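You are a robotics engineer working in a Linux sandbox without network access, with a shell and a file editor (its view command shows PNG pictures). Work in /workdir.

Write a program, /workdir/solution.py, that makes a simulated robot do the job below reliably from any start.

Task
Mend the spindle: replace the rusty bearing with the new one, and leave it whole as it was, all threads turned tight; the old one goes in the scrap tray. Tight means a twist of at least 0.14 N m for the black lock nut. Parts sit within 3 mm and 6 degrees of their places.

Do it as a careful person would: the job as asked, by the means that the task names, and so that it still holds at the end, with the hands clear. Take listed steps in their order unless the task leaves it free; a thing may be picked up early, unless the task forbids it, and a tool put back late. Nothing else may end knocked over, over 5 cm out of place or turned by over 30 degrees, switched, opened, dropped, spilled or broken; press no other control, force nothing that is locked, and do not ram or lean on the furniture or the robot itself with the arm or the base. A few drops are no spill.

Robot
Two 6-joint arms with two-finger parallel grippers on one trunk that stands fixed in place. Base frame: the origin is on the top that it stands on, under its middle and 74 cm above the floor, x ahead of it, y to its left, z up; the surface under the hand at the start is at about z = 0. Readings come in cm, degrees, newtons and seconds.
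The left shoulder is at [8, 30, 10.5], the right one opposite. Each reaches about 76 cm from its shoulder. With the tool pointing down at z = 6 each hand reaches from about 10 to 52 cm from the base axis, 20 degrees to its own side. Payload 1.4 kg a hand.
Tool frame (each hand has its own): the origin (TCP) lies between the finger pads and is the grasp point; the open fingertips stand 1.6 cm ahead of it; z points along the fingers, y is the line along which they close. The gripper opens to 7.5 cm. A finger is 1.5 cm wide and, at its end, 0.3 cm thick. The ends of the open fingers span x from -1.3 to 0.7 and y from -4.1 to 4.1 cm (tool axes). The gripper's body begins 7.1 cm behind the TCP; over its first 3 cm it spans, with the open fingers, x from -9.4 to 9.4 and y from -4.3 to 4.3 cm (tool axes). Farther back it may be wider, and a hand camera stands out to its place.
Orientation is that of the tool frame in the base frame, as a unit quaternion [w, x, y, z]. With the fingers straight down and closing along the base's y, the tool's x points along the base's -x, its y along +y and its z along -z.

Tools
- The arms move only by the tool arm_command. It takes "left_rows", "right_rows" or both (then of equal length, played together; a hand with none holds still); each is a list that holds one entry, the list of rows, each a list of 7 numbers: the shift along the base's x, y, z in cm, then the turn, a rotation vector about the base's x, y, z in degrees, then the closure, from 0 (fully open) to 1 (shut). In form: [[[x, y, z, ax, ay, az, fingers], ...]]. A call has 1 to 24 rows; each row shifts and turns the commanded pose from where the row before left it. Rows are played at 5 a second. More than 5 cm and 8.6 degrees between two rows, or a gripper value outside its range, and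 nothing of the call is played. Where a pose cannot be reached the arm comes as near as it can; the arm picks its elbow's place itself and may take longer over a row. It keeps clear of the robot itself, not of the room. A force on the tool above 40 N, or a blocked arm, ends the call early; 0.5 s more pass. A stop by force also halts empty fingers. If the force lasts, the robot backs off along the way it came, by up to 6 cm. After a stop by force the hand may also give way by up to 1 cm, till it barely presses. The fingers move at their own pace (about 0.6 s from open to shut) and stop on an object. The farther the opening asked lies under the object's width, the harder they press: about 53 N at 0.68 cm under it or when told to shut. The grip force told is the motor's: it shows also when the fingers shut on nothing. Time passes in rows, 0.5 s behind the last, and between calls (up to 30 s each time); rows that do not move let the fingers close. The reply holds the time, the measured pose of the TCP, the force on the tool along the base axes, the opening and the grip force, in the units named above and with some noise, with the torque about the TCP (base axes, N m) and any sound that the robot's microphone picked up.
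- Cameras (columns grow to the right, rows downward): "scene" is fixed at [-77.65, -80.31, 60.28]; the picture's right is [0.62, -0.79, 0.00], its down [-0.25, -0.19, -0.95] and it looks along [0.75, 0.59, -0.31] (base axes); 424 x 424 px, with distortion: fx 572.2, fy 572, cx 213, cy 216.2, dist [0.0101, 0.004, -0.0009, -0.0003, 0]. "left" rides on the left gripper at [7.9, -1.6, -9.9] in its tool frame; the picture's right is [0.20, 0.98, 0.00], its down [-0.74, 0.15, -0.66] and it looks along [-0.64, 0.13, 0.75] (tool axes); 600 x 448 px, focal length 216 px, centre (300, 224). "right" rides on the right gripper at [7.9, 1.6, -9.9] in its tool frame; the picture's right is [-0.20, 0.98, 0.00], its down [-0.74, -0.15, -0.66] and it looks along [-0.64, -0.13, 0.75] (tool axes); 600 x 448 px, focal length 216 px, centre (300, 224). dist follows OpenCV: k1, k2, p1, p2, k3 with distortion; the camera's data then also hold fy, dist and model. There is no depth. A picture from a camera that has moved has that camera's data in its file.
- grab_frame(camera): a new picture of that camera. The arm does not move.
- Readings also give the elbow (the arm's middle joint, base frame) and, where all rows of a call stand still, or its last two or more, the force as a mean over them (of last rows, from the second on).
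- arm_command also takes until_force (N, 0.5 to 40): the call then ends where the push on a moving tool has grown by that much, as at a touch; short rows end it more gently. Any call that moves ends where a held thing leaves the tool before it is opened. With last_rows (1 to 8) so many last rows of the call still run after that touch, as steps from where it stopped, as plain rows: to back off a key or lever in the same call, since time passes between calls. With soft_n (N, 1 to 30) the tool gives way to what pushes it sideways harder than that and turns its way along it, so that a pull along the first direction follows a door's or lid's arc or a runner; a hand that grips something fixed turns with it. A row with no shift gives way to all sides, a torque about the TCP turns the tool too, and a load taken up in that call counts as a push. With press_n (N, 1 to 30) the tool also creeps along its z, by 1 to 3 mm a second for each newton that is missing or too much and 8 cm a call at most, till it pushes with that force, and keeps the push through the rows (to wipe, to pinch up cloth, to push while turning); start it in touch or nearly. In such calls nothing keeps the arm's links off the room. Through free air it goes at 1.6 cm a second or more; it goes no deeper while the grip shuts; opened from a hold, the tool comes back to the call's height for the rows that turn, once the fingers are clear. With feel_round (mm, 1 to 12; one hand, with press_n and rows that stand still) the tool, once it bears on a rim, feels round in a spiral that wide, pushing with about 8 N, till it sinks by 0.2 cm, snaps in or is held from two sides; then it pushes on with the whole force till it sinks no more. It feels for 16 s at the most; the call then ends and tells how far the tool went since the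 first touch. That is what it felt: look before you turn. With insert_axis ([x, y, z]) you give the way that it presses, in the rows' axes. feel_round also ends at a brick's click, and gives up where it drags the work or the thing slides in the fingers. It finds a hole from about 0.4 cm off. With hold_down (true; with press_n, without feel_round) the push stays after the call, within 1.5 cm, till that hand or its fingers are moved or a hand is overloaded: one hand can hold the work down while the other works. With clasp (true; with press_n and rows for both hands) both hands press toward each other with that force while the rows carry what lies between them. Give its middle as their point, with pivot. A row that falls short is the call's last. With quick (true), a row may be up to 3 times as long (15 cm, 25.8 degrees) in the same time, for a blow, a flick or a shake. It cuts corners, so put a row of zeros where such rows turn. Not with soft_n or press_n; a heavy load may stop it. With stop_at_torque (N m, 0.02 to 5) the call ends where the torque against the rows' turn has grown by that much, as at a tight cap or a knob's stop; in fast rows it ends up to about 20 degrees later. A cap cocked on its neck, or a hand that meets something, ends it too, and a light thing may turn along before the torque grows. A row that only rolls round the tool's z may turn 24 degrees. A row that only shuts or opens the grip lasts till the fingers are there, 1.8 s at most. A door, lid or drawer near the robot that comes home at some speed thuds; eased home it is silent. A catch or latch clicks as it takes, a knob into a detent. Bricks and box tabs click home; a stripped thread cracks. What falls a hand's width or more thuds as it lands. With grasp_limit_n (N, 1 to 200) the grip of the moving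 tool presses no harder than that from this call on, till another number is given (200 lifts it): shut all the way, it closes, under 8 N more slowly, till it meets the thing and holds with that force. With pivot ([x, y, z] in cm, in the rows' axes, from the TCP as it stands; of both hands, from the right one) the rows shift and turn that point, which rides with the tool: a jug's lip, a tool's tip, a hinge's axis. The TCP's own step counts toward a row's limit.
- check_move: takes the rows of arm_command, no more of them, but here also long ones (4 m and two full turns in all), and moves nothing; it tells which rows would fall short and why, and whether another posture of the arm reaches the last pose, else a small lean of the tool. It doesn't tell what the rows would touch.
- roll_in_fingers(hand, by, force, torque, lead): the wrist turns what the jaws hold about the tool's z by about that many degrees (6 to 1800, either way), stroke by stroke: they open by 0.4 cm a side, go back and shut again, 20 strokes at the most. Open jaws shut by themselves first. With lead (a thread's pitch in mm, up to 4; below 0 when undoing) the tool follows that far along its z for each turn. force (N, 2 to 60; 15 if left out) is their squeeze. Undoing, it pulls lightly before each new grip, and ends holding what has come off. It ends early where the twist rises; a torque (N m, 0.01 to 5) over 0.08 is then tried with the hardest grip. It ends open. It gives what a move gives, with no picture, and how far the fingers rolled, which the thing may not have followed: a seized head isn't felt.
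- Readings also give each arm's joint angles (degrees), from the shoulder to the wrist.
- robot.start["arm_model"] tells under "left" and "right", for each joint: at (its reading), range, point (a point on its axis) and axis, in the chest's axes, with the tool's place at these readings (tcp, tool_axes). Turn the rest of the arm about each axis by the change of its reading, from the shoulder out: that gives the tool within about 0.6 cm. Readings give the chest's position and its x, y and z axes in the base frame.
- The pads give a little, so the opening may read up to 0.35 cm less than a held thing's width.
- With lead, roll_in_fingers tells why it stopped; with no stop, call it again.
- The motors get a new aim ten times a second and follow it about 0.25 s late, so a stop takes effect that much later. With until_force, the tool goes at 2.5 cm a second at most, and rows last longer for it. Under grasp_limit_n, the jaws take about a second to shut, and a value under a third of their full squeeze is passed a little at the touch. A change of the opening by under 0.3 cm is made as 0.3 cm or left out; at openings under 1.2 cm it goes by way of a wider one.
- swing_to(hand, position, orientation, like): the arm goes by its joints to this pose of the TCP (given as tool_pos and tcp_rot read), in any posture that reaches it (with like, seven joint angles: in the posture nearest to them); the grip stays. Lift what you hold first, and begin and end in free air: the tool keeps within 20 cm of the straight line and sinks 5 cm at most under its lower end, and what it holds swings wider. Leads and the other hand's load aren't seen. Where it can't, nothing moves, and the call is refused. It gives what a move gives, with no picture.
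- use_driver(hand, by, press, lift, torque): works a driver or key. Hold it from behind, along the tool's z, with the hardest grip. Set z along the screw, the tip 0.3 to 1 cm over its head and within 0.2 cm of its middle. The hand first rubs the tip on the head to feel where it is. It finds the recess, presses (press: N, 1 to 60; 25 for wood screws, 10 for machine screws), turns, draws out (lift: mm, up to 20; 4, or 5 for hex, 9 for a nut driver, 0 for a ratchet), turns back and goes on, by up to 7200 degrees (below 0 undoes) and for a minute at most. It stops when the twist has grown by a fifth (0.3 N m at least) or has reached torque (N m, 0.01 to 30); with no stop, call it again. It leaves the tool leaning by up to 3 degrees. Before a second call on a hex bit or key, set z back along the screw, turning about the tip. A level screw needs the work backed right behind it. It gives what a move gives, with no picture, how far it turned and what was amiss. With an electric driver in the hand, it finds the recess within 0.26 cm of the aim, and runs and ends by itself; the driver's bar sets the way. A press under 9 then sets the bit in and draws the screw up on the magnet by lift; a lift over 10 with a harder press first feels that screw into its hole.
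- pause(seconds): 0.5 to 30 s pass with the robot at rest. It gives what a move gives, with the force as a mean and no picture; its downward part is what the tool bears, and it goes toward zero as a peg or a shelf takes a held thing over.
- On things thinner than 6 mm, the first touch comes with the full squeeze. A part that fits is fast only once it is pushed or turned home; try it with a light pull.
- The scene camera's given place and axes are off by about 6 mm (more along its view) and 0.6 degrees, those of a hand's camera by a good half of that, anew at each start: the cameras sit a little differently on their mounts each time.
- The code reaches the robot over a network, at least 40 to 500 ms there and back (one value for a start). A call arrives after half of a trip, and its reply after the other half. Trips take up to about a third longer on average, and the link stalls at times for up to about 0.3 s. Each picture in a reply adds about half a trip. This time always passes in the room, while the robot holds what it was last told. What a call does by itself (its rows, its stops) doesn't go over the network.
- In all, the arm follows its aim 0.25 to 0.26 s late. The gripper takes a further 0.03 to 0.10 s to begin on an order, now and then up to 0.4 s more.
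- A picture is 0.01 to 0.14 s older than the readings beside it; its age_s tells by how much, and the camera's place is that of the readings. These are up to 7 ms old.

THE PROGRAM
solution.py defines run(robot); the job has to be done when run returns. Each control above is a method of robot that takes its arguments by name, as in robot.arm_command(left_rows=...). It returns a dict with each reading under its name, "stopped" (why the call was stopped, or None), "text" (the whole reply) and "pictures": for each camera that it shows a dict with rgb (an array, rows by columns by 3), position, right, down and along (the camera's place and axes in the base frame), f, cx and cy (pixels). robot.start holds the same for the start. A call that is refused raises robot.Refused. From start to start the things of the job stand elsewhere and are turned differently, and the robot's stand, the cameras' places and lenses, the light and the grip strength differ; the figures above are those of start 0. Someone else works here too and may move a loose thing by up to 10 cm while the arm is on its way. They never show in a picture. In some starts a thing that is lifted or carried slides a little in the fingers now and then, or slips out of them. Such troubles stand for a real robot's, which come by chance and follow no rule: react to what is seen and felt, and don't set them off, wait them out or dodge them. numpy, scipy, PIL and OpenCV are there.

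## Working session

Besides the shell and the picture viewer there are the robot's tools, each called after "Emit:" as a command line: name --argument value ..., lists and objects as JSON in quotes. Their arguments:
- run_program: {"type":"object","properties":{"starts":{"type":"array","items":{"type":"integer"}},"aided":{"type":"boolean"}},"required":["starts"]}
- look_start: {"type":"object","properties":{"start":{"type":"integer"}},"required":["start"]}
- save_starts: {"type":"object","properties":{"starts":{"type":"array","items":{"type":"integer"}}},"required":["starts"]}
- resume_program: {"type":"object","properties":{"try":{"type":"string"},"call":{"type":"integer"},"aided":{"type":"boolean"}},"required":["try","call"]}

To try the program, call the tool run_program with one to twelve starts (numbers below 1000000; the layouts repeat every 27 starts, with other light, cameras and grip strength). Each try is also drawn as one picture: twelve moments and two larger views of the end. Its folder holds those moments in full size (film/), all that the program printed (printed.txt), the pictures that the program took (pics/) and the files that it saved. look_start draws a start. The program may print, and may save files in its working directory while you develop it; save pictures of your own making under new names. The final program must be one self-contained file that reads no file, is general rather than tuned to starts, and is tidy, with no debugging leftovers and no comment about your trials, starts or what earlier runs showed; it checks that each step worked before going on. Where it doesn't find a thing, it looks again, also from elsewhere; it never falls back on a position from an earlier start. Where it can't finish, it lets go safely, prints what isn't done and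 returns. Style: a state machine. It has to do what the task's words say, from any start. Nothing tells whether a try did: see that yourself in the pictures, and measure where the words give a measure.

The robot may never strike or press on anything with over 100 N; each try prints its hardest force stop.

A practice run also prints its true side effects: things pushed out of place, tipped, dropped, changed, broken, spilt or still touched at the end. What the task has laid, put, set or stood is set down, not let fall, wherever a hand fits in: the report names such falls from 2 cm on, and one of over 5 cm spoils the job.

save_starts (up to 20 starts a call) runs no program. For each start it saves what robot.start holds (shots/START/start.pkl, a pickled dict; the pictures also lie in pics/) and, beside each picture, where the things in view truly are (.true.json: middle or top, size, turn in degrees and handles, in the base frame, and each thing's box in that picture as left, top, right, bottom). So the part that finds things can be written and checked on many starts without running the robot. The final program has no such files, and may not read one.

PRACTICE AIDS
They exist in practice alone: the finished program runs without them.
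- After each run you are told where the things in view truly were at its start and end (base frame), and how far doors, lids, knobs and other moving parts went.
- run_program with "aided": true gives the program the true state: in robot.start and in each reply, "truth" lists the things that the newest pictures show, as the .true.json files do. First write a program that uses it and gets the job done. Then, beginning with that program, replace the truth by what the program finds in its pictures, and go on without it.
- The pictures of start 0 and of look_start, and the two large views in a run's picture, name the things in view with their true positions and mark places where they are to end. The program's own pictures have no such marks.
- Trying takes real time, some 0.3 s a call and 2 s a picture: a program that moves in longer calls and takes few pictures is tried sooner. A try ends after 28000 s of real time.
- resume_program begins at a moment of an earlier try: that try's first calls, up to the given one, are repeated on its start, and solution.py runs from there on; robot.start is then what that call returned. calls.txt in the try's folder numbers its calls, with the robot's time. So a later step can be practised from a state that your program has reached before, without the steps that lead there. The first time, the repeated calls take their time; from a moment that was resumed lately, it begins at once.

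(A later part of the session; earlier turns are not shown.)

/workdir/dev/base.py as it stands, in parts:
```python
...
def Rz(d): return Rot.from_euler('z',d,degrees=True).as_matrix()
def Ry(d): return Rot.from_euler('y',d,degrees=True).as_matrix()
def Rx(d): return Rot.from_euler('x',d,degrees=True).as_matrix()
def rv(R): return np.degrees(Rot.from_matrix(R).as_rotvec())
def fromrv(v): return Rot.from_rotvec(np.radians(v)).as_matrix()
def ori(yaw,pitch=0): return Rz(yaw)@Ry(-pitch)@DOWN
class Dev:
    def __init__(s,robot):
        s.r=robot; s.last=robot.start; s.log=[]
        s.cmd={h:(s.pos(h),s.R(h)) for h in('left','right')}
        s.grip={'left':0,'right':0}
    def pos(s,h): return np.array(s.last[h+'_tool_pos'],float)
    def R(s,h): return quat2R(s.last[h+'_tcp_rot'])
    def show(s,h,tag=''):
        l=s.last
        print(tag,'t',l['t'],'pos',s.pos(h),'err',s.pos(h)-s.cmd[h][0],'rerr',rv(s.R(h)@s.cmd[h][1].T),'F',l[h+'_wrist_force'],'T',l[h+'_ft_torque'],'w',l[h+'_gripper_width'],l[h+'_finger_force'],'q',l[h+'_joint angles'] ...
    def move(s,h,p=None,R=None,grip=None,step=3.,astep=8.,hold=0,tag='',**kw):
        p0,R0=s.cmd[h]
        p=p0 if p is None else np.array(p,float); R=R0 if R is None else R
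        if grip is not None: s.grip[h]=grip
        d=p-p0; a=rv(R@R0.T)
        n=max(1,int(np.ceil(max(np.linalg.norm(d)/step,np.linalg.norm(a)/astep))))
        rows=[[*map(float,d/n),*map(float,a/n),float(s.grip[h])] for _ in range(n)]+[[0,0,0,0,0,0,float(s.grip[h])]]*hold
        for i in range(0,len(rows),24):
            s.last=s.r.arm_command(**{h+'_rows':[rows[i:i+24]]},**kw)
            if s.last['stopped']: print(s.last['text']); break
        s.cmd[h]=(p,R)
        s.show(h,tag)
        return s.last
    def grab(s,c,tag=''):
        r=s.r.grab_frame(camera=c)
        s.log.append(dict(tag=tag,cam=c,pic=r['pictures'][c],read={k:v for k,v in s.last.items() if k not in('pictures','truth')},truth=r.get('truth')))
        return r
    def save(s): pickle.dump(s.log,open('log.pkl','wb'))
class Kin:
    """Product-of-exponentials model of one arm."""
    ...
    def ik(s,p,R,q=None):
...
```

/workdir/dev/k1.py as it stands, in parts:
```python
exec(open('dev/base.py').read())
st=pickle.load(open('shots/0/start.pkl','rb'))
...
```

```bash
cd /workdir; python3 - <<'E'
s=open('dev/base.py').read()
s=s.replace("""        s.grip={'left':0,'right':0}
""","""        s.grip={'left':0,'right':0}
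        s.K={h:Kin(robot.start,h) for h in('left','right')}
    def yaw(s,h,p):
        b=s.K[h].pt[0]; return np.degrees(np.arctan2(p[1]-b[1],p[0]-b[0]))
    def go(s,h,p,pitch=0,roll=0,**kw):
        return s.move(h,p,ori(s.yaw(h,p),pitch)@Rz(roll),**kw)
""")
s=s.replace("""        for i in range(0,len(rows),24):
            s.last=s.r.arm_command(**{h+'_rows':[rows[i:i+24]]},**kw)
            if s.last['stopped']: print(s.last['text']); break
        s.cmd[h]=(p,R)
""","""        q=None
        for i in range(1,n+1):
            q,e,m=s.K[h].ik(p0+d*i/n,fromrv(a*i/n)@R0,q)
            if e>.01 or m<0: raise RuntimeError(f'unreachable {p} row {i} {q}')
        s.cmd[h]=(p,R)
        for i in range(0,len(rows),24):
            s.last=s.r.arm_command(**{h+'_rows':[rows[i:i+24]]},**kw)
            if s.last['stopped'] or 'reach' in s.last['text']:
                print(s.last['text'].split('chest axes')[-1][55:]); s.cmd[h]=(s.pos(h),s.R(h)); break
""")
s=s.replace("""'stop',l['stopped'],'pics',list(l.get('pictures',{})))""",""")""")
open('dev/base.py','w').write(s)
E
cat > dev/e2.py <<'E'
def run(robot):
    d=Dev(robot)
    try:
        d.go('right',[26,-24,16],10)
        d.go('right',[26,-20,28],40)
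        d.move('right',[36,-12,33],ori(-15,45)); d.grab('right','leaf')
        d.move('right',[36,-22,33],ori(-15,45)); d.grab('right','leaf')
        d.move('right',[36,-2,33],ori(-5,45)); d.grab('right','leaf')
        d.go('right',[20,-12,28],35)
        for pit,z in ((30,26),(15,22),(6,19.5),(0,17.7)):
            d.go('right',[14,-5,z],pit,hold=2); d.grab('right','sp')
        d.go('right',[14,-5,24],25)
        d.go('right',[14,-20,24],25)
        d.go('left',[26,24,16],10)
        d.go('left',[18,10,24],25)
        for pit,z in ((30,26),(15,21.5),(10,19.4)):
            d.go('left',[14,-5,z],pit,hold=2); d.grab('left','sp')
        d.go('left',[14,-5,26],45)
        d.go('left',[16,5,22],45)
        d.go('left',[15,0,17],50,hold=2); d.grab('left','side')
        d.go('left',[15,0,12],50,hold=2); d.grab('left','side')
        d.go('left',[16,8,16],30)
        d.go('left',[24.2,21,8],0,hold=2); d.grab('left','new')
    finally: d.save()
E
cat dev/base.py dev/e2.py > solution.py
```

```text
(no output)
```

Emit:
run_program --starts '[0]' --aided true

```text
start 0: the program crashed; ended at 3 s after 2 calls; force stops 0; side effects: none; picture: runs/005_start0/film.png
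truly, at the start (base frame, cm): new bearing middle [24.2, 21.0, 0.7], turned 67.0 degrees; steel spacer sleeve middle [14.0, -5.0, 9.3], turned -90.0 degrees; red bearing middle [14.0, -5.0, 10.6], turned -90.0 degrees; black flinger ring middle [14.0, -5.0, 11.7], turned -90.0 degrees; toothed pulley middle [14.0, -5.0, 12.9], turned -90.0 degrees; brass thrust collar middle [14.0, -5.0, 14.1], turned -90.0 degrees; black lock nut middle [14.0, -5.0, 15.2], turned -90.0 degrees; rusty bearing middle [14.0, -5.0, 7.9], turned -90.0 degrees; scrap top [21.0, -35.0, 0.4], turned -90.0 degrees; oil can middle [47.0, 40.0, 9.3], turned -90.0 degrees; scrap tray middle [21.0, -35.0, 1.5], turned -90.0 degrees; leaflet middle [44.6, -13.8, 13.3], turned -106.0 degrees; yellow-marked valve body middle [34.5, -53.0, 2.5], turned -90.0 degrees
truly, at the end (base frame, cm): new bearing middle [24.2, 21.0, 0.7], turned 67.0 degrees; steel spacer sleeve middle [14.0, -5.0, 9.3], turned -90.0 degrees; red bearing middle [14.0, -5.0, 10.6], turned -90.0 degrees; black flinger ring middle [14.0, -5.0, 11.7], turned -90.0 degrees; toothed pulley middle [14.0, -5.0, 12.9], turned -90.0 degrees; brass thrust collar middle [14.0, -5.0, 14.1], turned -90.0 degrees; black lock nut middle [14.0, -5.0, 15.2], turned -90.0 degrees; rusty bearing middle [14.0, -5.0, 7.9], turned -90.0 degrees; scrap top [21.0, -35.0, 0.4], turned -90.0 degrees; oil can middle [47.0, 40.0, 9.3], turned -90.0 degrees; leaflet middle [44.6, -13.8, 13.3], turned -106.0 degrees; scrap tray middle [21.0, -35.0, 1.5], turned -90.0 degrees; yellow-marked valve body middle [34.5, -53.0, 2.5], turned -90.0 degrees
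 t 1.3 pos [ 26.08 -23.86  16.11] err [0.08 0.14 0.11] rerr [ 0.53  0.11 -0.54] F [2.0, -0.5, 2.2] T [0.1, 0.03, -0.01] w 7.5 0.1 q [16.6, -12.5, 0.0, 106.5, 75.9, 89.6, 0.4]
 t 3.1 pos [ 25.8  -20.03  27.53] err [-0.2  -0.03 -0.47] rerr [-0.5   1.48  0.16] F [2.7, -1.0, 2.2] T [0.05, 0.15, 0.08] w 7.5 0.1 q [26.5, -26.3, 0.0, 93.9, 74.0, 89.7, -0.1]
Traceback (most recent call last):
  File "solution.py", line 82, in run
    d.move('right',[36,-12,33],ori(-15,45)); d.grab('right','leaf')
    ~~~~~~^^^^^^^^^^^^^^^^^^^^^^^^^^^^^^^^^
  File "solution.py", line 37, in move
    if e>.01 or m<0: raise RuntimeError(f'unreachable {p} row {i} {q}')
                     ^^^^^^^^^^^^^^^^^^^^^^^^^^^^^^^^^^^^^^^^^^^^^^^^^^
RuntimeError: unreachable [ 36. -12.  33.] row 6 [ 43.09  15.36  41.38  95.41 126.9   48.64]
```

```bash
cd /workdir; python3 - <<'E'
s=open('dev/e2.py').read()
s=s.replace("""        d.move('right',[36,-12,33],ori(-15,45)); d.grab('right','leaf')
        d.move('right',[36,-22,33],ori(-15,45)); d.grab('right','leaf')
        d.move('right',[36,-2,33],ori(-5,45)); d.grab('right','leaf')
""","""        d.move('right',[38,-20,29],ori(0,50)); d.grab('right','leaf')
        d.move('right',[40,-8,29],ori(15,55)); d.grab('right','leaf')
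""")
open('dev/e2.py','w').write(s)
E
cat dev/base.py dev/e2.py > solution.py
cat > dev/dry.py <<'E'
import pickle,sys,runpy,numpy as np
class R:
    start=pickle.load(open(f'shots/{sys.argv[1]}/start.pkl','rb'))
    def arm_command(s,**k): return s.start
    def grab_frame(s,**k): return s.start
    def __getattr__(s,n): return lambda **k:s.start
import io,contextlib
with contextlib.redirect_stdout(io.StringIO()):
    runpy.run_path('solution.py')['run'](R())
print('dry ok')
E
python3 dev/dry.py 0
```

```text
Traceback (most recent call last):
  File "/workdir/dev/dry.py", line 9, in <module>
    runpy.run_path('solution.py')['run'](R())
    ~~~~~~~~~~~~~~~~~~~~~~~~~~~~~~~~~~~~^^^^^
  File "solution.py", line 88, in run
    d.go('right',[14,-20,24],25)
    ~~~~^^^^^^^^^^^^^^^^^^^^^^^^
  File "solution.py", line 21, in go
    return s.move(h,p,ori(s.yaw(h,p),pitch)@Rz(roll),**kw)
           ~~~~~~^^^^^^^^^^^^^^^^^^^^^^^^^^^^^^^^^^^^^^^^^
  File "solution.py", line 37, in move
    if e>.01 or m<0: raise RuntimeError(f'unreachable {p} row {i} {q}')
                     ^^^^^^^^^^^^^^^^^^^^^^^^^^^^^^^^^^^^^^^^^^^^^^^^^^
RuntimeError: unreachable [ 14. -20.  24.] row 5 [ 51.39 -35.17 100.87  89.29  90.    -0.  ]
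```

```bash
cd /workdir; sed -i "s/d.go('right',\[14,-20,24\],25)/d.go('right',[20,-24,20],25)/" dev/e2.py; cat dev/base.py dev/e2.py > solution.py; python3 dev/dry.py 0
```

```text
dry ok
```

Emit:
run_program --starts '[0]' --aided true

```text
start 0: the program ran to its end; ended at 44 s after 34 calls; force stops 0; side effects: none; picture: runs/006_start0/film.png
truly, at the start (base frame, cm): new bearing middle [24.2, 21.0, 0.7], turned 67.0 degrees; steel spacer sleeve middle [14.0, -5.0, 9.3], turned -90.0 degrees; red bearing middle [14.0, -5.0, 10.6], turned -90.0 degrees; black flinger ring middle [14.0, -5.0, 11.7], turned -90.0 degrees; toothed pulley middle [14.0, -5.0, 12.9], turned -90.0 degrees; brass thrust collar middle [14.0, -5.0, 14.1], turned -90.0 degrees; black lock nut middle [14.0, -5.0, 15.2], turned -90.0 degrees; rusty bearing middle [14.0, -5.0, 7.9], turned -90.0 degrees; scrap top [21.0, -35.0, 0.4], turned -90.0 degrees; oil can middle [47.0, 40.0, 9.3], turned -90.0 degrees; scrap tray middle [21.0, -35.0, 1.5], turned -90.0 degrees; leaflet middle [44.6, -13.8, 13.3], turned -106.0 degrees; yellow-marked valve body middle [34.5, -53.0, 2.5], turned -90.0 degrees
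truly, at the end (base frame, cm): new bearing middle [24.2, 21.0, 0.7], turned 67.0 degrees; steel spacer sleeve middle [14.0, -5.0, 9.3], turned -90.0 degrees; red bearing middle [14.0, -5.0, 10.6], turned -90.0 degrees; black flinger ring middle [14.0, -5.0, 11.7], turned -90.0 degrees; toothed pulley middle [14.0, -5.0, 12.9], turned -90.0 degrees; brass thrust collar middle [14.0, -5.0, 14.1], turned -90.0 degrees; black lock nut middle [14.0, -5.0, 15.2], turned -90.0 degrees; rusty bearing middle [14.0, -5.0, 7.9], turned -90.0 degrees; scrap top [21.0, -35.0, 0.4], turned -90.0 degrees; scrap tray middle [21.0, -35.0, 1.5], turned -90.0 degrees; leaflet middle [44.6, -13.8, 13.3], turned -106.0 degrees; oil can middle [47.0, 40.0, 9.3], turned -90.0 degrees; yellow-marked valve body middle [34.5, -53.0, 2.5], turned -90.0 degrees
01] w 7.5 0.0 q [72.4, 3.6, 0.0, 84.0, 86.1, 90.7, 0.2]
 t 17.4 pos [14.14 -4.97 17.7 ] err [0.14 0.03 0.  ] rerr [ 0.52 -0.9  -0.25] F [0.0, -2.3, -1.4] T [-0.01, -0.04, -0.03] w 7.5 0.0 q [72.3, 8.1, 0.0, 83.9, 87.3, 90.7, 0.3]
 t 19.4 pos [14.07 -4.98 24.02] err [0.07 0.02 0.02] rerr [-0.74  0.31 -0.06] F [0.6, 2.0, 0.9] T [-0.12, 0.01, -0.06] w 7.5 0.0 q [72.1, -9.0, 0.0, 86.5, 78.4, 89.9, 0.0]
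 t 21.6 pos [ 20.21 -23.84  20.23] err [0.21 0.16 0.23] rerr [-0.09 -0.37 -0.15] F [0.2, 2.9, 2.0] T [-0.06, -0.06, -0.11] w 7.5 0.1 q [23.7, -35.0, 0.0, 111.1, 78.6, 90.4, 0.4]
 t 23.6 pos [26.26 23.89 16.01] err [ 0.26 -0.11  0.01] rerr [-0.68 -0.33  0.09] F [4.6, 2.3, 2.8] T [-0.05, -0.07, -0.05] w 7.5 0.2 q [16.3, -12.6, 0.0, 106.9, 75.2, 89.4, -0.1]
 t 25.6 pos [17.84 10.11 23.8 ] err [-0.16  0.11 -0.2 ] rerr [-0.59  0.55  0.19] F [-0.2, 4.9, -7.3] T [-0.14, 0.0, -0.12] w 7.5 0.0 q [58.7, -16.5, 0.0, 92.9, 78.4, 89.3, 0.2]
 t 28.0 pos [14.12 -4.81 26.08] err [0.12 0.19 0.08] rerr [0.02 0.03 0.74] F [-0.5, 2.9, -1.9] T [0.06, 0.0, 0.04] w 7.5 0.2 q [76.9, 7.9, 0.0, 66.3, 75.9, 90.2, 0.5]
 t 29.9 pos [14.1  -4.95 21.64] err [0.1  0.05 0.14] rerr [-0.56 -0.54  0.28] F [0.0, 3.2, -3.5] T [-0.05, -0.06, 0.02] w 7.5 0.1 q [77.1, 19.2, 0.0, 59.9, 85.2, 90.5, 0.2]
 t 31.7 pos [14.11 -5.03 19.73] err [ 0.11 -0.03  0.33] rerr [-0.88 -0.59  0.21] F [-0.1, 3.6, -2.4] T [-0.01, -0.07, 0.02] w 7.5 0.1 q [77.1, 22.8, 0.0, 59.3, 86.9, 90.4, 0.2]
 t 33.9 pos [14.07 -5.02 25.76] err [ 0.07 -0.02 -0.24] rerr [0.62 0.47 0.4 ] F [1.0, -0.9, 0.7] T [-0.02, 0.07, 0.05] w 7.5 0.0 q [77.0, -6.8, 0.0, 88.8, 53.7, 90.0, 0.4]
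 t 35.5 pos [15.83  4.9  22.04] err [-0.17 -0.1   0.04] rerr [ 0.12  0.1  -0.32] F [-1.0, -2.9, 4.3] T [0.05, 0.04, 0.07] w 7.5 0.1 q [68.6, -28.5, 0.0, 112.6, 51.1, 90.0, 0.2]
 t 37.2 pos [15.2  0.2 17.3] err [0.2 0.2 0.3] rerr [-0.14  0.08  0.84] F [1.8, 1.3, 1.8] T [0.09, 0.04, 0.04] w 7.5 0.0 q [73.0, -26.0, 0.0, 125.5, 30.4, 90.3, 0.4]
 t 39.2 pos [15.13  0.09 12.4 ] err [0.13 0.09 0.4 ] rerr [-0.27 -0.01  0.68] F [-0.1, 0.4, 2.7] T [0.07, 0.04, 0.08] w 7.5 0.0 q [73.2, -25.7, 0.0, 136.6, 18.8, 90.4, 0.5]
 t 41.0 pos [15.91  8.04 15.8 ] err [-0.09  0.04 -0.2 ] rerr [ 0.   -0.39 -0.37] F [-2.4, -1.2, -1.3] T [-0.13, -0.11, 0.04] w 7.5 0.2 q [65.9, -24.7, 0.0, 118.7, 55.9, 90.3, -0.1]
 t 43.6 pos [23.95 20.82  7.9 ] err [-0.25 -0.18 -0.1 ] rerr [-0.72 -0.07  0.02] F [-4.1, 0.7, -1.3] T [-0.05, -0.03, 0.04] w 7.5 0.1 q [26.6, -5.1, 0.0, 119.9, 64.8, 89.4, 0.4]
```

```bash
cd /workdir; ls runs/006_start0/pics/*.png; cat > dev/mont.py <<'E'
import sys,cv2,numpy as np
# mont.py out cols scale crop(x0,y0,x1,y1|-) rot files...
out,cols,sc,crop,rot=sys.argv[1],int(sys.argv[2]),float(sys.argv[3]),sys.argv[4],int(sys.argv[5]); fs=sys.argv[6:]
ims=[]
for f in fs:
    im=cv2.imread(f)
    if crop!='-':
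        x0,y0,x1,y1=map(int,crop.split(',')); im=im[y0:y1,x0:x1]
    im=cv2.resize(im,None,fx=sc,fy=sc,interpolation=cv2.INTER_CUBIC if sc>1 else cv2.INTER_AREA)
    if rot: im=im[::-1,::-1].copy()
    cv2.putText(im,f.split('/')[-1][:-4],(3,12),0,.4,(0,255,255),1)
    ims.append(im)
h=max(i.shape[0] for i in ims);w=max(i.shape[1] for i in ims)
M=np.zeros((h*((len(ims)+cols-1)//cols),w*cols,3),np.uint8)
for k,i in enumerate(ims): M[h*(k//cols):h*(k//cols)+i.shape[0],w*(k%cols):w*(k%cols)+i.shape[1]]=i
cv2.imwrite(out,M)
E
cd runs/006_start0/pics; python3 ../../../dev/mont.py /workdir/pics/a.png 1 2 - 1 $(ls *_right.png | sed -n 3p); python3 ../../../dev/mont.py /workdir/pics/b.png 3 1.8 170,40,450,320 1 $(ls *_right.png | sed -n '4p;5p;7p') $(ls *_left.png | sed -n '5,7p')
```

```text
runs/006_start0/pics/000_left.png
runs/006_start0/pics/000_right.png
runs/006_start0/pics/000_scene.png
runs/006_start0/pics/004_right.png
runs/006_start0/pics/007_right.png
runs/006_start0/pics/011_right.png
runs/006_start0/pics/013_right.png
runs/006_start0/pics/015_right.png
runs/006_start0/pics/018_right.png
runs/006_start0/pics/025_left.png
runs/006_start0/pics/028_left.png
runs/006_start0/pics/030_left.png
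runs/006_start0/pics/035_left.png
runs/006_start0/pics/037_left.png
runs/006_start0/pics/041_left.png
```

View /workdir/pics/a.png

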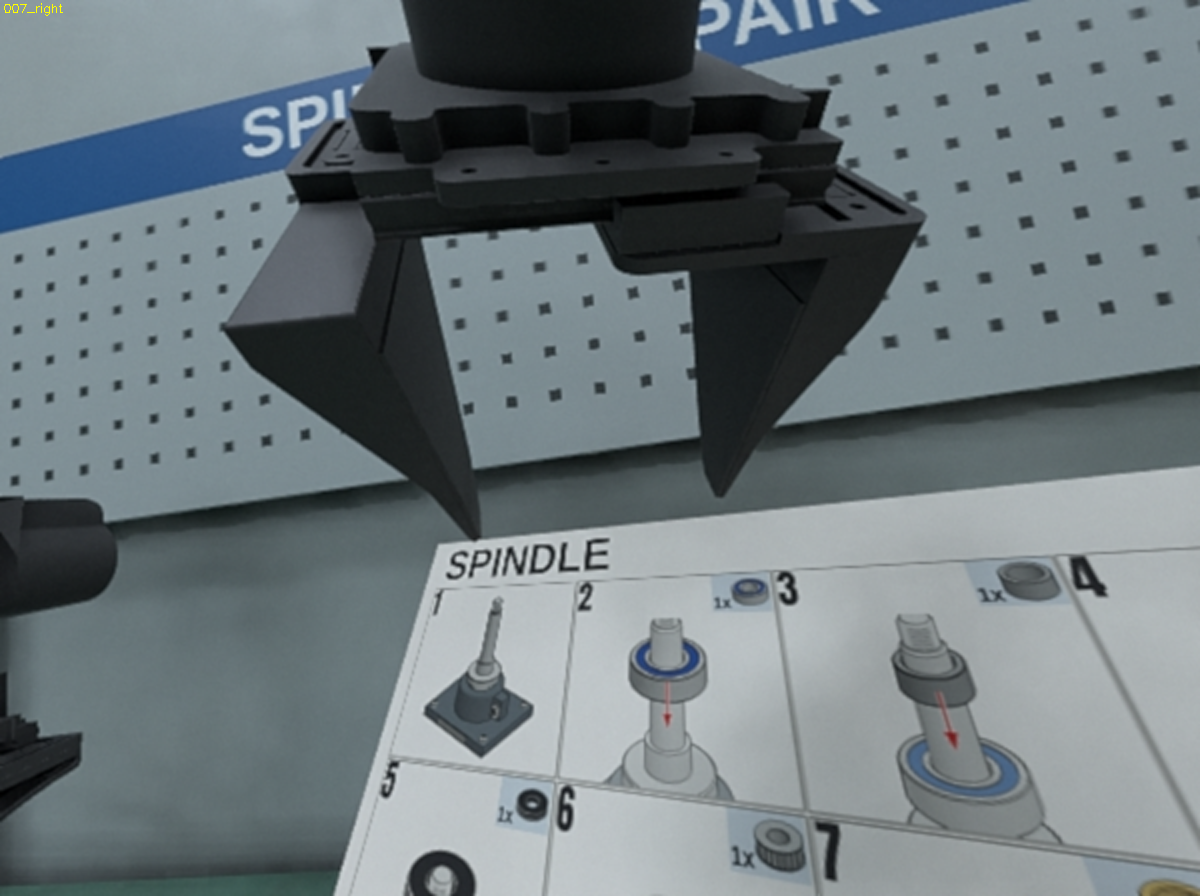

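View /workdir/pics/b.png

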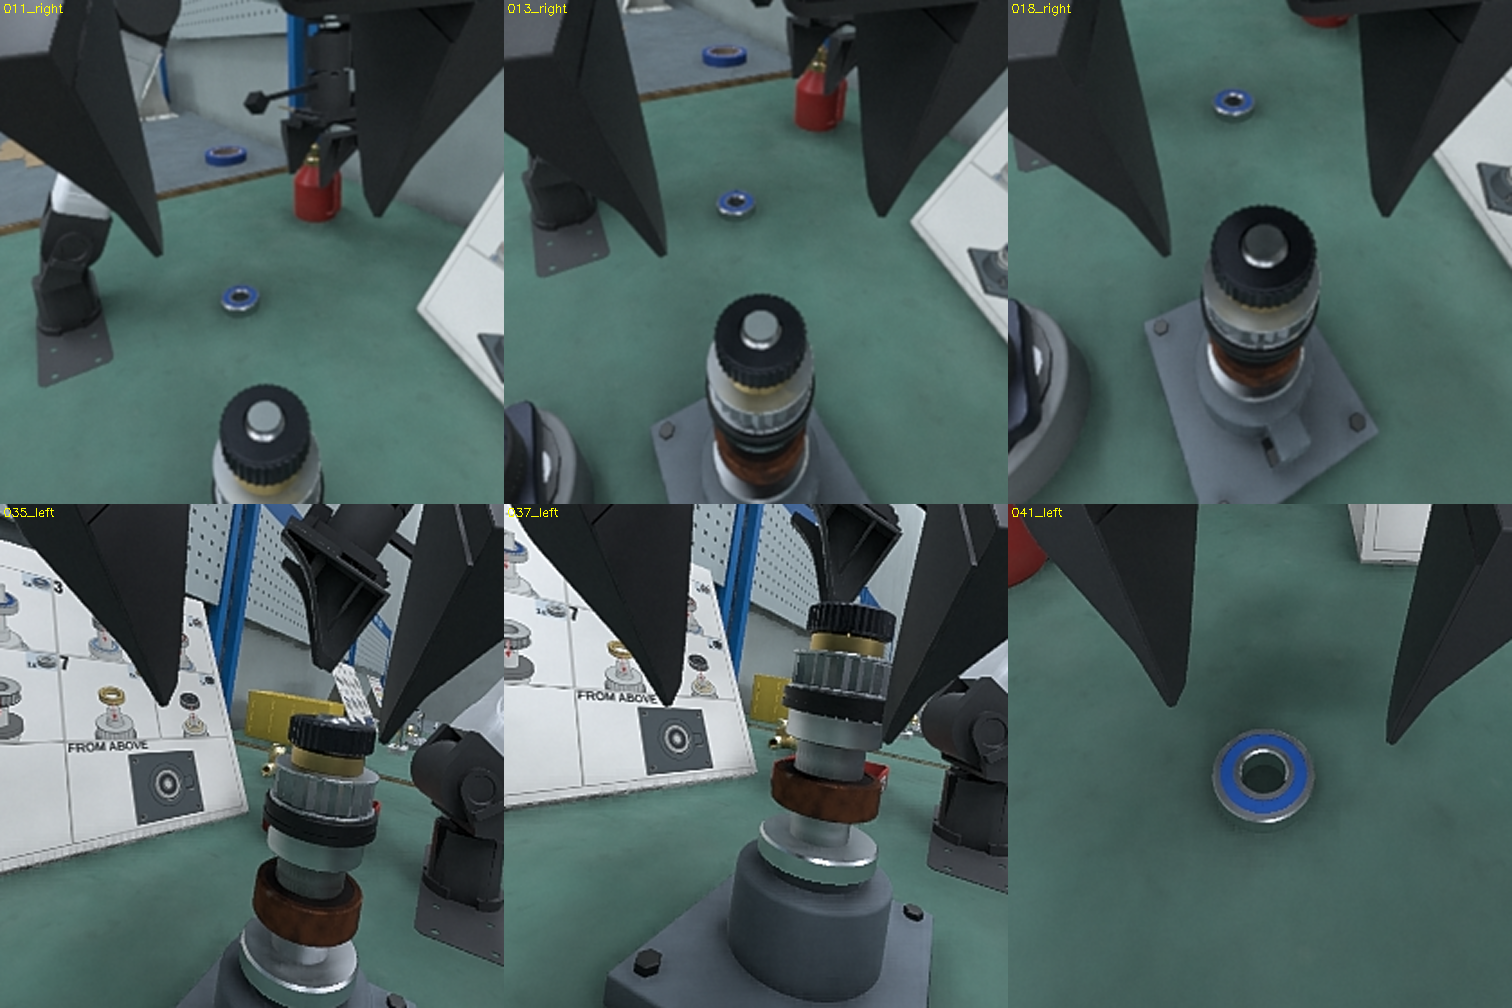

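```bash
cd /workdir; cat > dev/vis.py <<'E'
exec(open('/workdir/dev/base.py').read())
def campose(pic):
    R=np.array([pic['right'],pic['down'],pic['along']],float).T
    return np.array(pic['position'],float),Rot.from_matrix(R).as_matrix()
def proj(P,c,R,f=216.1,cx=300,cy=224):
    X=(np.asarray(P)-c)@R
    return np.stack([f*X[...,0]/X[...,2]+cx,f*X[...,1]/X[...,2]+cy],-1)
def circ(x,y,z,r,n=72):
    a=np.linspace(0,2*np.pi,n,endpoint=False); return np.c_[x+r*np.cos(a),y+r*np.sin(a),np.full(n,z)]
def crop(rgb,x0,y0,x1,y1,sc):
    return cv2.resize(rgb[y0:y1,x0:x1,::-1],None,fx=sc,fy=sc,interpolation=cv2.INTER_CUBIC)
def tile(ims,cols):
    h=max(i.shape[0] for i in ims);w=max(i.shape[1] for i in ims)
    M=np.zeros((h*((len(ims)+cols-1)//cols),w*cols,3),np.uint8)
    for k,i in enumerate(ims): M[h*(k//cols):h*(k//cols)+i.shape[0],w*(k%cols):w*(k%cols)+i.shape[1]]=i
    return M
E
cat > dev/o1.py <<'E'
exec(open('dev/vis.py').read())
log=pickle.load(open('runs/006_start0/log.pkl','rb'))
ims=[]
for i in (3,5,7,10):
    l=log[i];c,R=campose(l['pic']); x0,y0,sc=200,10,3
    im=crop(l['pic']['rgb'],x0,y0,x0+250,y0+260,sc)
    for P in (circ(14,-5,15.8,1.9),circ(14,-5,8.6,2.35),circ(14,-5,1.2,6*2**.5,8)[1::2]):
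        for u in proj(P,c,R): cv2.circle(im,tuple(((u-[x0,y0])*sc).astype(int)),2,(0,255,255),-1)
    print(i,[ (t['name'],t['box']) for t in l['truth'] if t['name']=='black lock nut' and 'box' in t], proj(circ(14,-5,15.8,1.9),c,R).min(0),proj(circ(14,-5,15.8,1.9),c,R).max(0))
    ims.append(im)
cv2.imwrite('pics/a.png',tile(ims,2))
print(log[3]['truth'][:2])
E
python3 dev/o1.py
```

```text
3 [] [272.91 125.11] [323.29 168.02]
5 [] [272.65 170.48] [330.45 218.52]
7 [] [276.52 130.07] [327.71 172.54]
10 [] [228.37 249.25] [277.34 259.79]
[{'name': 'new bearing', 'centre': [24.2, 21.0, 0.7], 'size': [4.7, 4.7, 1.4], 'yaw': 67.0, 'tilt': 0, 'foot_top_z': [0.0, 1.4]}, {'name': 'steel spacer sleeve', 'centre': [14.0, -5.0, 9.3], 'size': [3.0, 3.0, 1.4], 'yaw': -90.0, 'tilt': 0, 'foot_top_z': [8.6, 10.0]}]
```

View /workdir/pics/a.png

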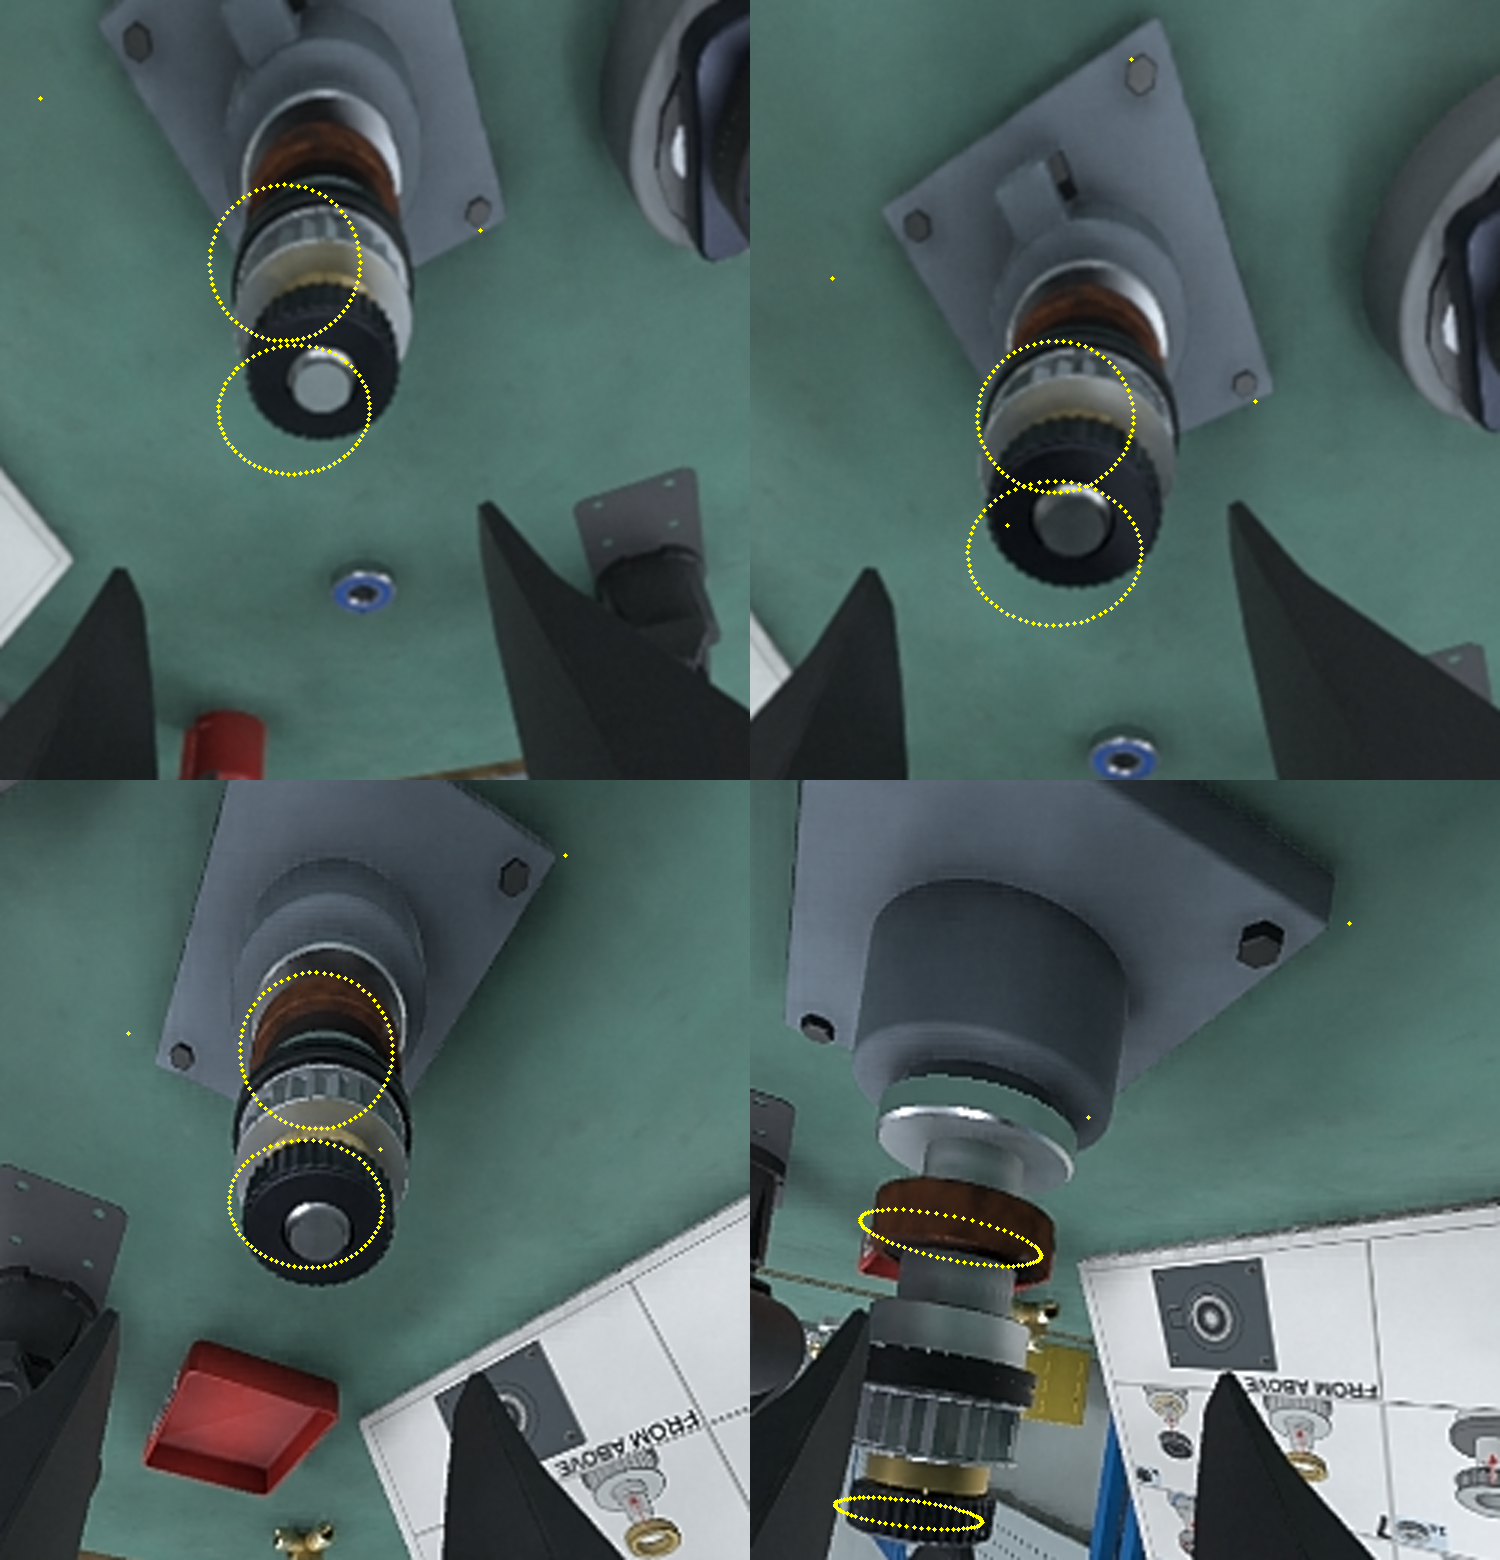

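```bash
cd /workdir; cat > dev/fit0.py <<'E'
exec(open('/workdir/dev/vis.py').read())
from scipy.optimize import least_squares
F=216.1
G0=dict(a=6.0,t=1.5,hr=3.2,hz=5.0,fr=2.4,fz0=5.4,fz1=6.0,sr=1.3,tr=.7,tz=16.0,bx=4.8,bz=1.9,
        r_rust=2.35,r_sl=1.5,r_red=2.1,r_fl=2.5,r_pu=2.3,r_co=1.6,r_nut=1.9)
def cyls(g):
    L=[(g['hr'],g['t'],g['hz']),(g['fr'],g['fz0'],g['fz1']),(g['sr'],g['fz1'],7.2),(g['r_rust'],7.2,8.6),(g['r_sl'],8.6,10),(g['r_red'],10,11.2),(g['r_fl'],11.2,12.1),(g['r_pu'],12.1,13.7),(g['r_co'],13.7,14.5),(g['r_nut'],14.55,15.75),(g['tr'],15.75,g['tz'])]
    return [(0,0)+c for c in L]+[(sx*g['bx'],sy*g['bx'],.45,g['t'],g['bz']) for sx in(-1,1) for sy in(-1,1)]
def samples(g,c):
    P=[];T=[];I=[]
    for k,(x,y,r,z0,z1) in enumerate(cyls(g)):
        n=48 if k<10 else 24 if k==10 else 12
        a=np.linspace(0,2*np.pi,n,endpoint=False)
        for j,z in enumerate((z0,z1)):
            P.append(circ(x,y,z,r,n));T.append(np.c_[-np.sin(a),np.cos(a),0*a]);I+=[k*10+j]*n
        d=np.hypot(c[0]-x,c[1]-y);b=np.arctan2(c[1]-y,c[0]-x);w=np.arccos(min(r/d,1))
        for s in(-1,1):
            zs=z0+(z1-z0)*np.array([.2,.4,.6,.8])
            P.append(np.c_[np.full(4,x+r*np.cos(b+s*w)),np.full(4,y+r*np.sin(b+s*w)),zs]);T.append(np.tile([0,0,1.],(4,1)));I+=[k*10+2]*4
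    u=np.linspace(-.93,.93,30)*g['a']
    for k in range(4):
        R=Rz(90*k)
        for j,z in enumerate((0,g['t'])):
            P.append(np.c_[u,0*u+g['a'],0*u+z]@R.T);T.append(np.tile(R[:,0],(30,1)));I+=[200+j]*30
        P.append(np.c_[[g['a']]*4,[g['a']]*4,g['t']*np.array([.2,.4,.6,.8])]@R.T);T.append(np.tile([0,0,1.],(4,1)));I+=[202]*4
    return np.vstack(P),np.vstack(T),np.array(I)
def hidden(g,P,c,e=.03):
    D=c-P; h=np.zeros(len(P),bool)
    def slab(p,d,lo,hi):
        d=np.where(np.abs(d)<1e-9,1e-9,d); a=(lo-p)/d;b=(hi-p)/d; return np.minimum(a,b),np.maximum(a,b)
    for x,y,r,z0,z1 in cyls(g):
        lo,hi=slab(P[:,2],D[:,2],z0+e,z1-e); q=P[:,:2]-[x,y]
        A=(D[:,:2]**2).sum(1);B=(q*D[:,:2]).sum(1);C=(q**2).sum(1)-(r-e)**2; dis=B*B-A*C; s=np.sqrt(np.maximum(dis,0))
        h|=(dis>0)&(np.maximum(np.maximum(lo,(-B-s)/A),0)<np.minimum(np.minimum(hi,(-B+s)/A),1))
    lo=np.zeros(len(P));hi=np.ones(len(P))
    for i,(a,b) in enumerate(((-g['a'],g['a']),(-g['a'],g['a']),(0,g['t']))):
        l,u=slab(P[:,i],D[:,i],a+e,b-e);lo=np.maximum(lo,l);hi=np.minimum(hi,u)
    return h|(lo<hi)
def imnormals(P,T,c,R):
    u=proj(P,c,R);t=proj(P+.01*T,c,R)-u;t/=np.linalg.norm(t,axis=1)[:,None]+1e-12
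    return u,np.c_[-t[:,1],t[:,0]]
def feat(rgb):
    f=cv2.GaussianBlur(rgb.astype(np.float32),(0,0),.6)
    gr=(f[...,1]-.5*(f[...,0]+f[...,2]))
    return np.dstack([f*.58,gr*1.5]).astype(np.float32)
def profiles(im,u,n,L):
    s=np.arange(-L-.5,L+.51,.25); t=np.c_[n[:,1],-n[:,0]]; pr=0
    for o in(-.8,0,.8):
        xy=(u+o*t)[:,None]+s[None,:,None]*n[:,None]
        pr=pr+cv2.remap(im,xy[...,0].astype(np.float32),xy[...,1].astype(np.float32),cv2.INTER_CUBIC,borderMode=cv2.BORDER_REPLICATE)/3
    return s[2:-2],np.linalg.norm(pr[:,4:]-pr[:,:-4],axis=2)
def match(im,u,n,sig):
    s,e=profiles(im,u,n,max(2,2.5*sig))
    pk=np.zeros_like(e);m=(e[:,1:-1]>=e[:,:-2])&(e[:,1:-1]>e[:,2:]);pk[:,1:-1]=np.where(m,e[:,1:-1],0)
    sc=np.sqrt(pk)*np.exp(-.5*(s/sig)**2);k=np.clip(sc.argmax(1),1,len(s)-2);i=np.arange(len(u))
    a,b,c=e[i,k-1],e[i,k],e[i,k+1];off=s[k]+.25*np.clip(.5*(a-c)/np.minimum(a-2*b+c,-1e-6),-1,1)
    return off,pk[i,k]
def fingermask(rgb):
    v=cv2.GaussianBlur(rgb.astype(np.float32),(0,0),1); m=((v.max(2)<95)&(v.max(2)-v.min(2)<14)).astype(np.uint8)
    m=cv2.morphologyEx(m,cv2.MORPH_OPEN,np.ones((3,3)))
    n,lab=cv2.connectedComponents(m); return cv2.dilate((lab==lab[430,310]).astype(np.uint8),np.ones((7,7)))>0
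def inview(u,mask):
    ok=(u[:,0]>3)&(u[:,0]<596)&(u[:,1]>3)&(u[:,1]<444); ui=np.clip(u.round().astype(int),0,[599,447])
    return ok&~mask[ui[:,1],ui[:,0]]
def coarse(g,im,c,R,mask):
    gx=cv2.Sobel(im,-1,1,0)/8;gy=cv2.Sobel(im,-1,0,1)/8
    E=[]
    for k in range(8):
        a=k*np.pi/8;e=np.linalg.norm(gx*np.cos(a)+gy*np.sin(a),axis=2);eo=np.linalg.norm(-gx*np.sin(a)+gy*np.cos(a),axis=2)
        e=np.clip(e-eo,0,12);e[mask]=0;E.append(np.pad(cv2.GaussianBlur(e,(0,0),1.5),60))
    E=np.array(E);P,T,I=samples(g,c);v=~hidden(g,P,c);P,T,I=P[v],T[v],I[v];w=np.where(I>=200,3,1.);best=(-1,)
    for dz in(-1,-.5,0,.5,1):
      for tx in (-4,-2,0,2,4):
       for ty in (-4,-2,0,2,4):
        Rt=Rx(tx)@Ry(ty);pv=np.array([0,0,16.]);c2=pv+Rt@(c+[0,0,dz]-pv);R2=Rt@R
        u,n=imnormals(P,T,c2,R2);k=np.round(np.arctan2(n[:,1],n[:,0])/np.pi*8).astype(int)%8;ui=u.round().astype(int)
        S=np.zeros((61,61))
        for (x,y),kk,ww in zip(ui,k,w):
            if -30<=x<630 and -30<=y<478: S+=ww*E[kk,y+30:y+91,x+30:x+91]
        j=np.unravel_index(S.argmax(),S.shape)
        if S[j]>best[0]: best=(S[j],c2,R2@fromrv(np.degrees([(j[0]-30)/F,-(j[1]-30)/F,0])))
    return best[1:]
def refine(g,im,c,R,mask,sigs=(4,3,3,2,2,1.5,1,1,1)):
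    for sig in sigs:
        P,T,I=samples(g,c);u,n=imnormals(P,T,c,R);v=~hidden(g,P,c)&inview(u,mask);idx=np.where(v)[0]
        off,st=match(im,u[v],n[v],sig);ok=st>3;idx=idx[ok];tg=u[idx]+off[ok,None]*n[idx];w=np.sqrt(np.minimum(st[ok],20)/20);nn=n[idx]
        f=lambda x:w*((proj(P[idx],c+x[:3],R@fromrv(x[3:]))-tg)*nn).sum(1)
        r=least_squares(f,np.zeros(6),loss='cauchy',f_scale=sig*.4);c=c+r.x[:3];R=R@fromrv(r.x[3:])
    return c,R,(idx,tg,nn,w,I[idx],r.fun)
def draw(g,rgb,c,R,x0,y0,w,h,sc):
    im=crop(rgb,x0,y0,x0+w,y0+h,sc);P,T,I=samples(g,c)
    for u in proj(P[~hidden(g,P,c)],c,R): cv2.circle(im,tuple(np.round((u-[x0,y0]+.5)*sc-.5).astype(int)),1,(0,255,255),-1)
    return im
E
cat > dev/f1.py <<'E'
exec(open('dev/fit0.py').read())
log=pickle.load(open('runs/006_start0/log.pkl','rb'))+pickle.load(open('runs/004_start0/log.pkl','rb'))
V=[];g=dict(G0);S=np.array([14,-5,0.])
for i in (3,4,5,7,8,9,10,14,18):
    l=log[i];c,R=campose(l['pic']);im=feat(l['pic']['rgb']);mask=fingermask(l['pic']['rgb'])
    if i==5: mask[:215,265:345]=0
    c1,R1=coarse(g,im,c-S,R,mask);V.append([l,im,mask,c1,R1,c-S,R])
keys=list(g)
for it in range(5):
    M=[]
    for v in V:
        v[3],v[4],m=refine(g,v[1],v[3],v[4],v[2],(4,3,2,2) if it<2 else (2,1.5,1.5));M.append(m)
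    def f(x):
        gg={k:g[k]+d for k,d in zip(keys,x)};out=[]
        for j,(v,m) in enumerate(zip(V,M)):
            y=x[len(keys)+6*j:][:6];P=samples(gg,v[3])[0][m[0]]
            out.append(m[3]*((proj(P,v[3]+y[:3],v[4]@fromrv(y[3:]))-m[1])*m[2]).sum(1))
        return np.concatenate(out+[[ (gg[k]-G0[k])*(30 if k[:2]=='r_' and it<3 else .5) for k in keys]])
    r=least_squares(f,np.zeros(len(keys)+6*len(V)),loss='cauchy',f_scale=1. if it<2 else .5,max_nfev=8)
    g={k:g[k]+d for k,d in zip(keys,r.x)}
    for j,v in enumerate(V):
        y=r.x[len(keys)+6*j:][:6];v[3]=v[3]+y[:3];v[4]=v[4]@fromrv(y[3:])
print({k:round(float(x),2) for k,x in g.items()})
for v in V:
    l=v[0];h=l['cam'];p=np.array(l['read'][h+'_tool_pos'])-S;dR=v[4]@v[6].T
    print(h,'dcam',v[3]-v[5],'dtcp',v[3]+dR@(p-v[5])-p,'drot',rv(dR),l['read'][h+'_joint angles'])
cv2.imwrite('pics/a.png',tile([draw(g,V[j][0]['pic']['rgb'],V[j][3],V[j][4],200,10,200,260,3) for j in (2,6)],2))
pickle.dump(g,open('dev/g.pkl','wb'))
E
time python3 dev/f1.py
```

```text
{'a': 5.95, 't': 1.05, 'hr': 3.37, 'hz': 4.71, 'fr': 2.53, 'fz0': 5.57, 'fz1': 5.76, 'sr': 1.29, 'tr': 0.83, 'tz': 15.89, 'bx': 4.84, 'bz': 1.51, 'r_rust': 2.34, 'r_sl': 1.54, 'r_red': 2.14, 'r_fl': 2.48, 'r_pu': 2.4, 'r_co': 1.61, 'r_nut': 1.91}
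right dcam [-0.1  -0.43  0.3 ] dtcp [ 0.18 -0.11  0.9 ] drot [ 1.06 -4.85  2.06] [72.2, -2.6, 0.0, 84.2, 83.2, 90.6, 0.2]
right dcam [-0.17 -0.32  0.2 ] dtcp [0.34 0.01 0.78] drot [ 1.43 -4.62  1.38] [72.4, 3.6, 0.0, 84.0, 86.1, 90.7, 0.2]
right dcam [-0.22 -0.12  0.16] dtcp [0.36 0.26 0.72] drot [ 1.52 -4.61  1.52] [72.3, 8.1, 0.0, 83.9, 87.3, 90.7, 0.3]
left dcam [0.1  0.04 0.5 ] dtcp [-0.21  0.28  0.05] drot [1.69 2.58 0.22] [77.1, 19.2, 0.0, 59.9, 85.2, 90.5, 0.2]
left dcam [0.06 0.07 0.41] dtcp [-0.3   0.32 -0.01] drot [1.62 2.57 0.14] [77.1, 22.8, 0.0, 59.3, 86.9, 90.4, 0.2]
left dcam [ 0.01  0.52 -0.66] dtcp [-0.25  0.4  -0.49] drot [-0.67 -0.38 -1.29] [73.0, -26.0, 0.0, 125.5, 30.4, 90.3, 0.4]
left dcam [-0.41  0.94 -0.63] dtcp [-0.21  1.07  0.64] drot [-6.65  0.87  0.92] [73.2, -25.7, 0.0, 136.6, 18.8, 90.4, 0.5]
right dcam [ 0.48 -0.09  2.05] dtcp [1.14 0.32 2.67] drot [ 2.2  -4.19  0.42] [63.6, 10.6, 0.0, 85.4, 84.6, 93.0, -8.0]
left dcam [-3.6   0.64 -0.29] dtcp [-2.37  1.52 -0.23] drot [-0.35  0.    7.49] [37.9, -14.7, 0.0, 130.9, 40.2, 72.2, -17.6]
real	0m47.386s
user	0m51.260s
sys	0m0.300s
```

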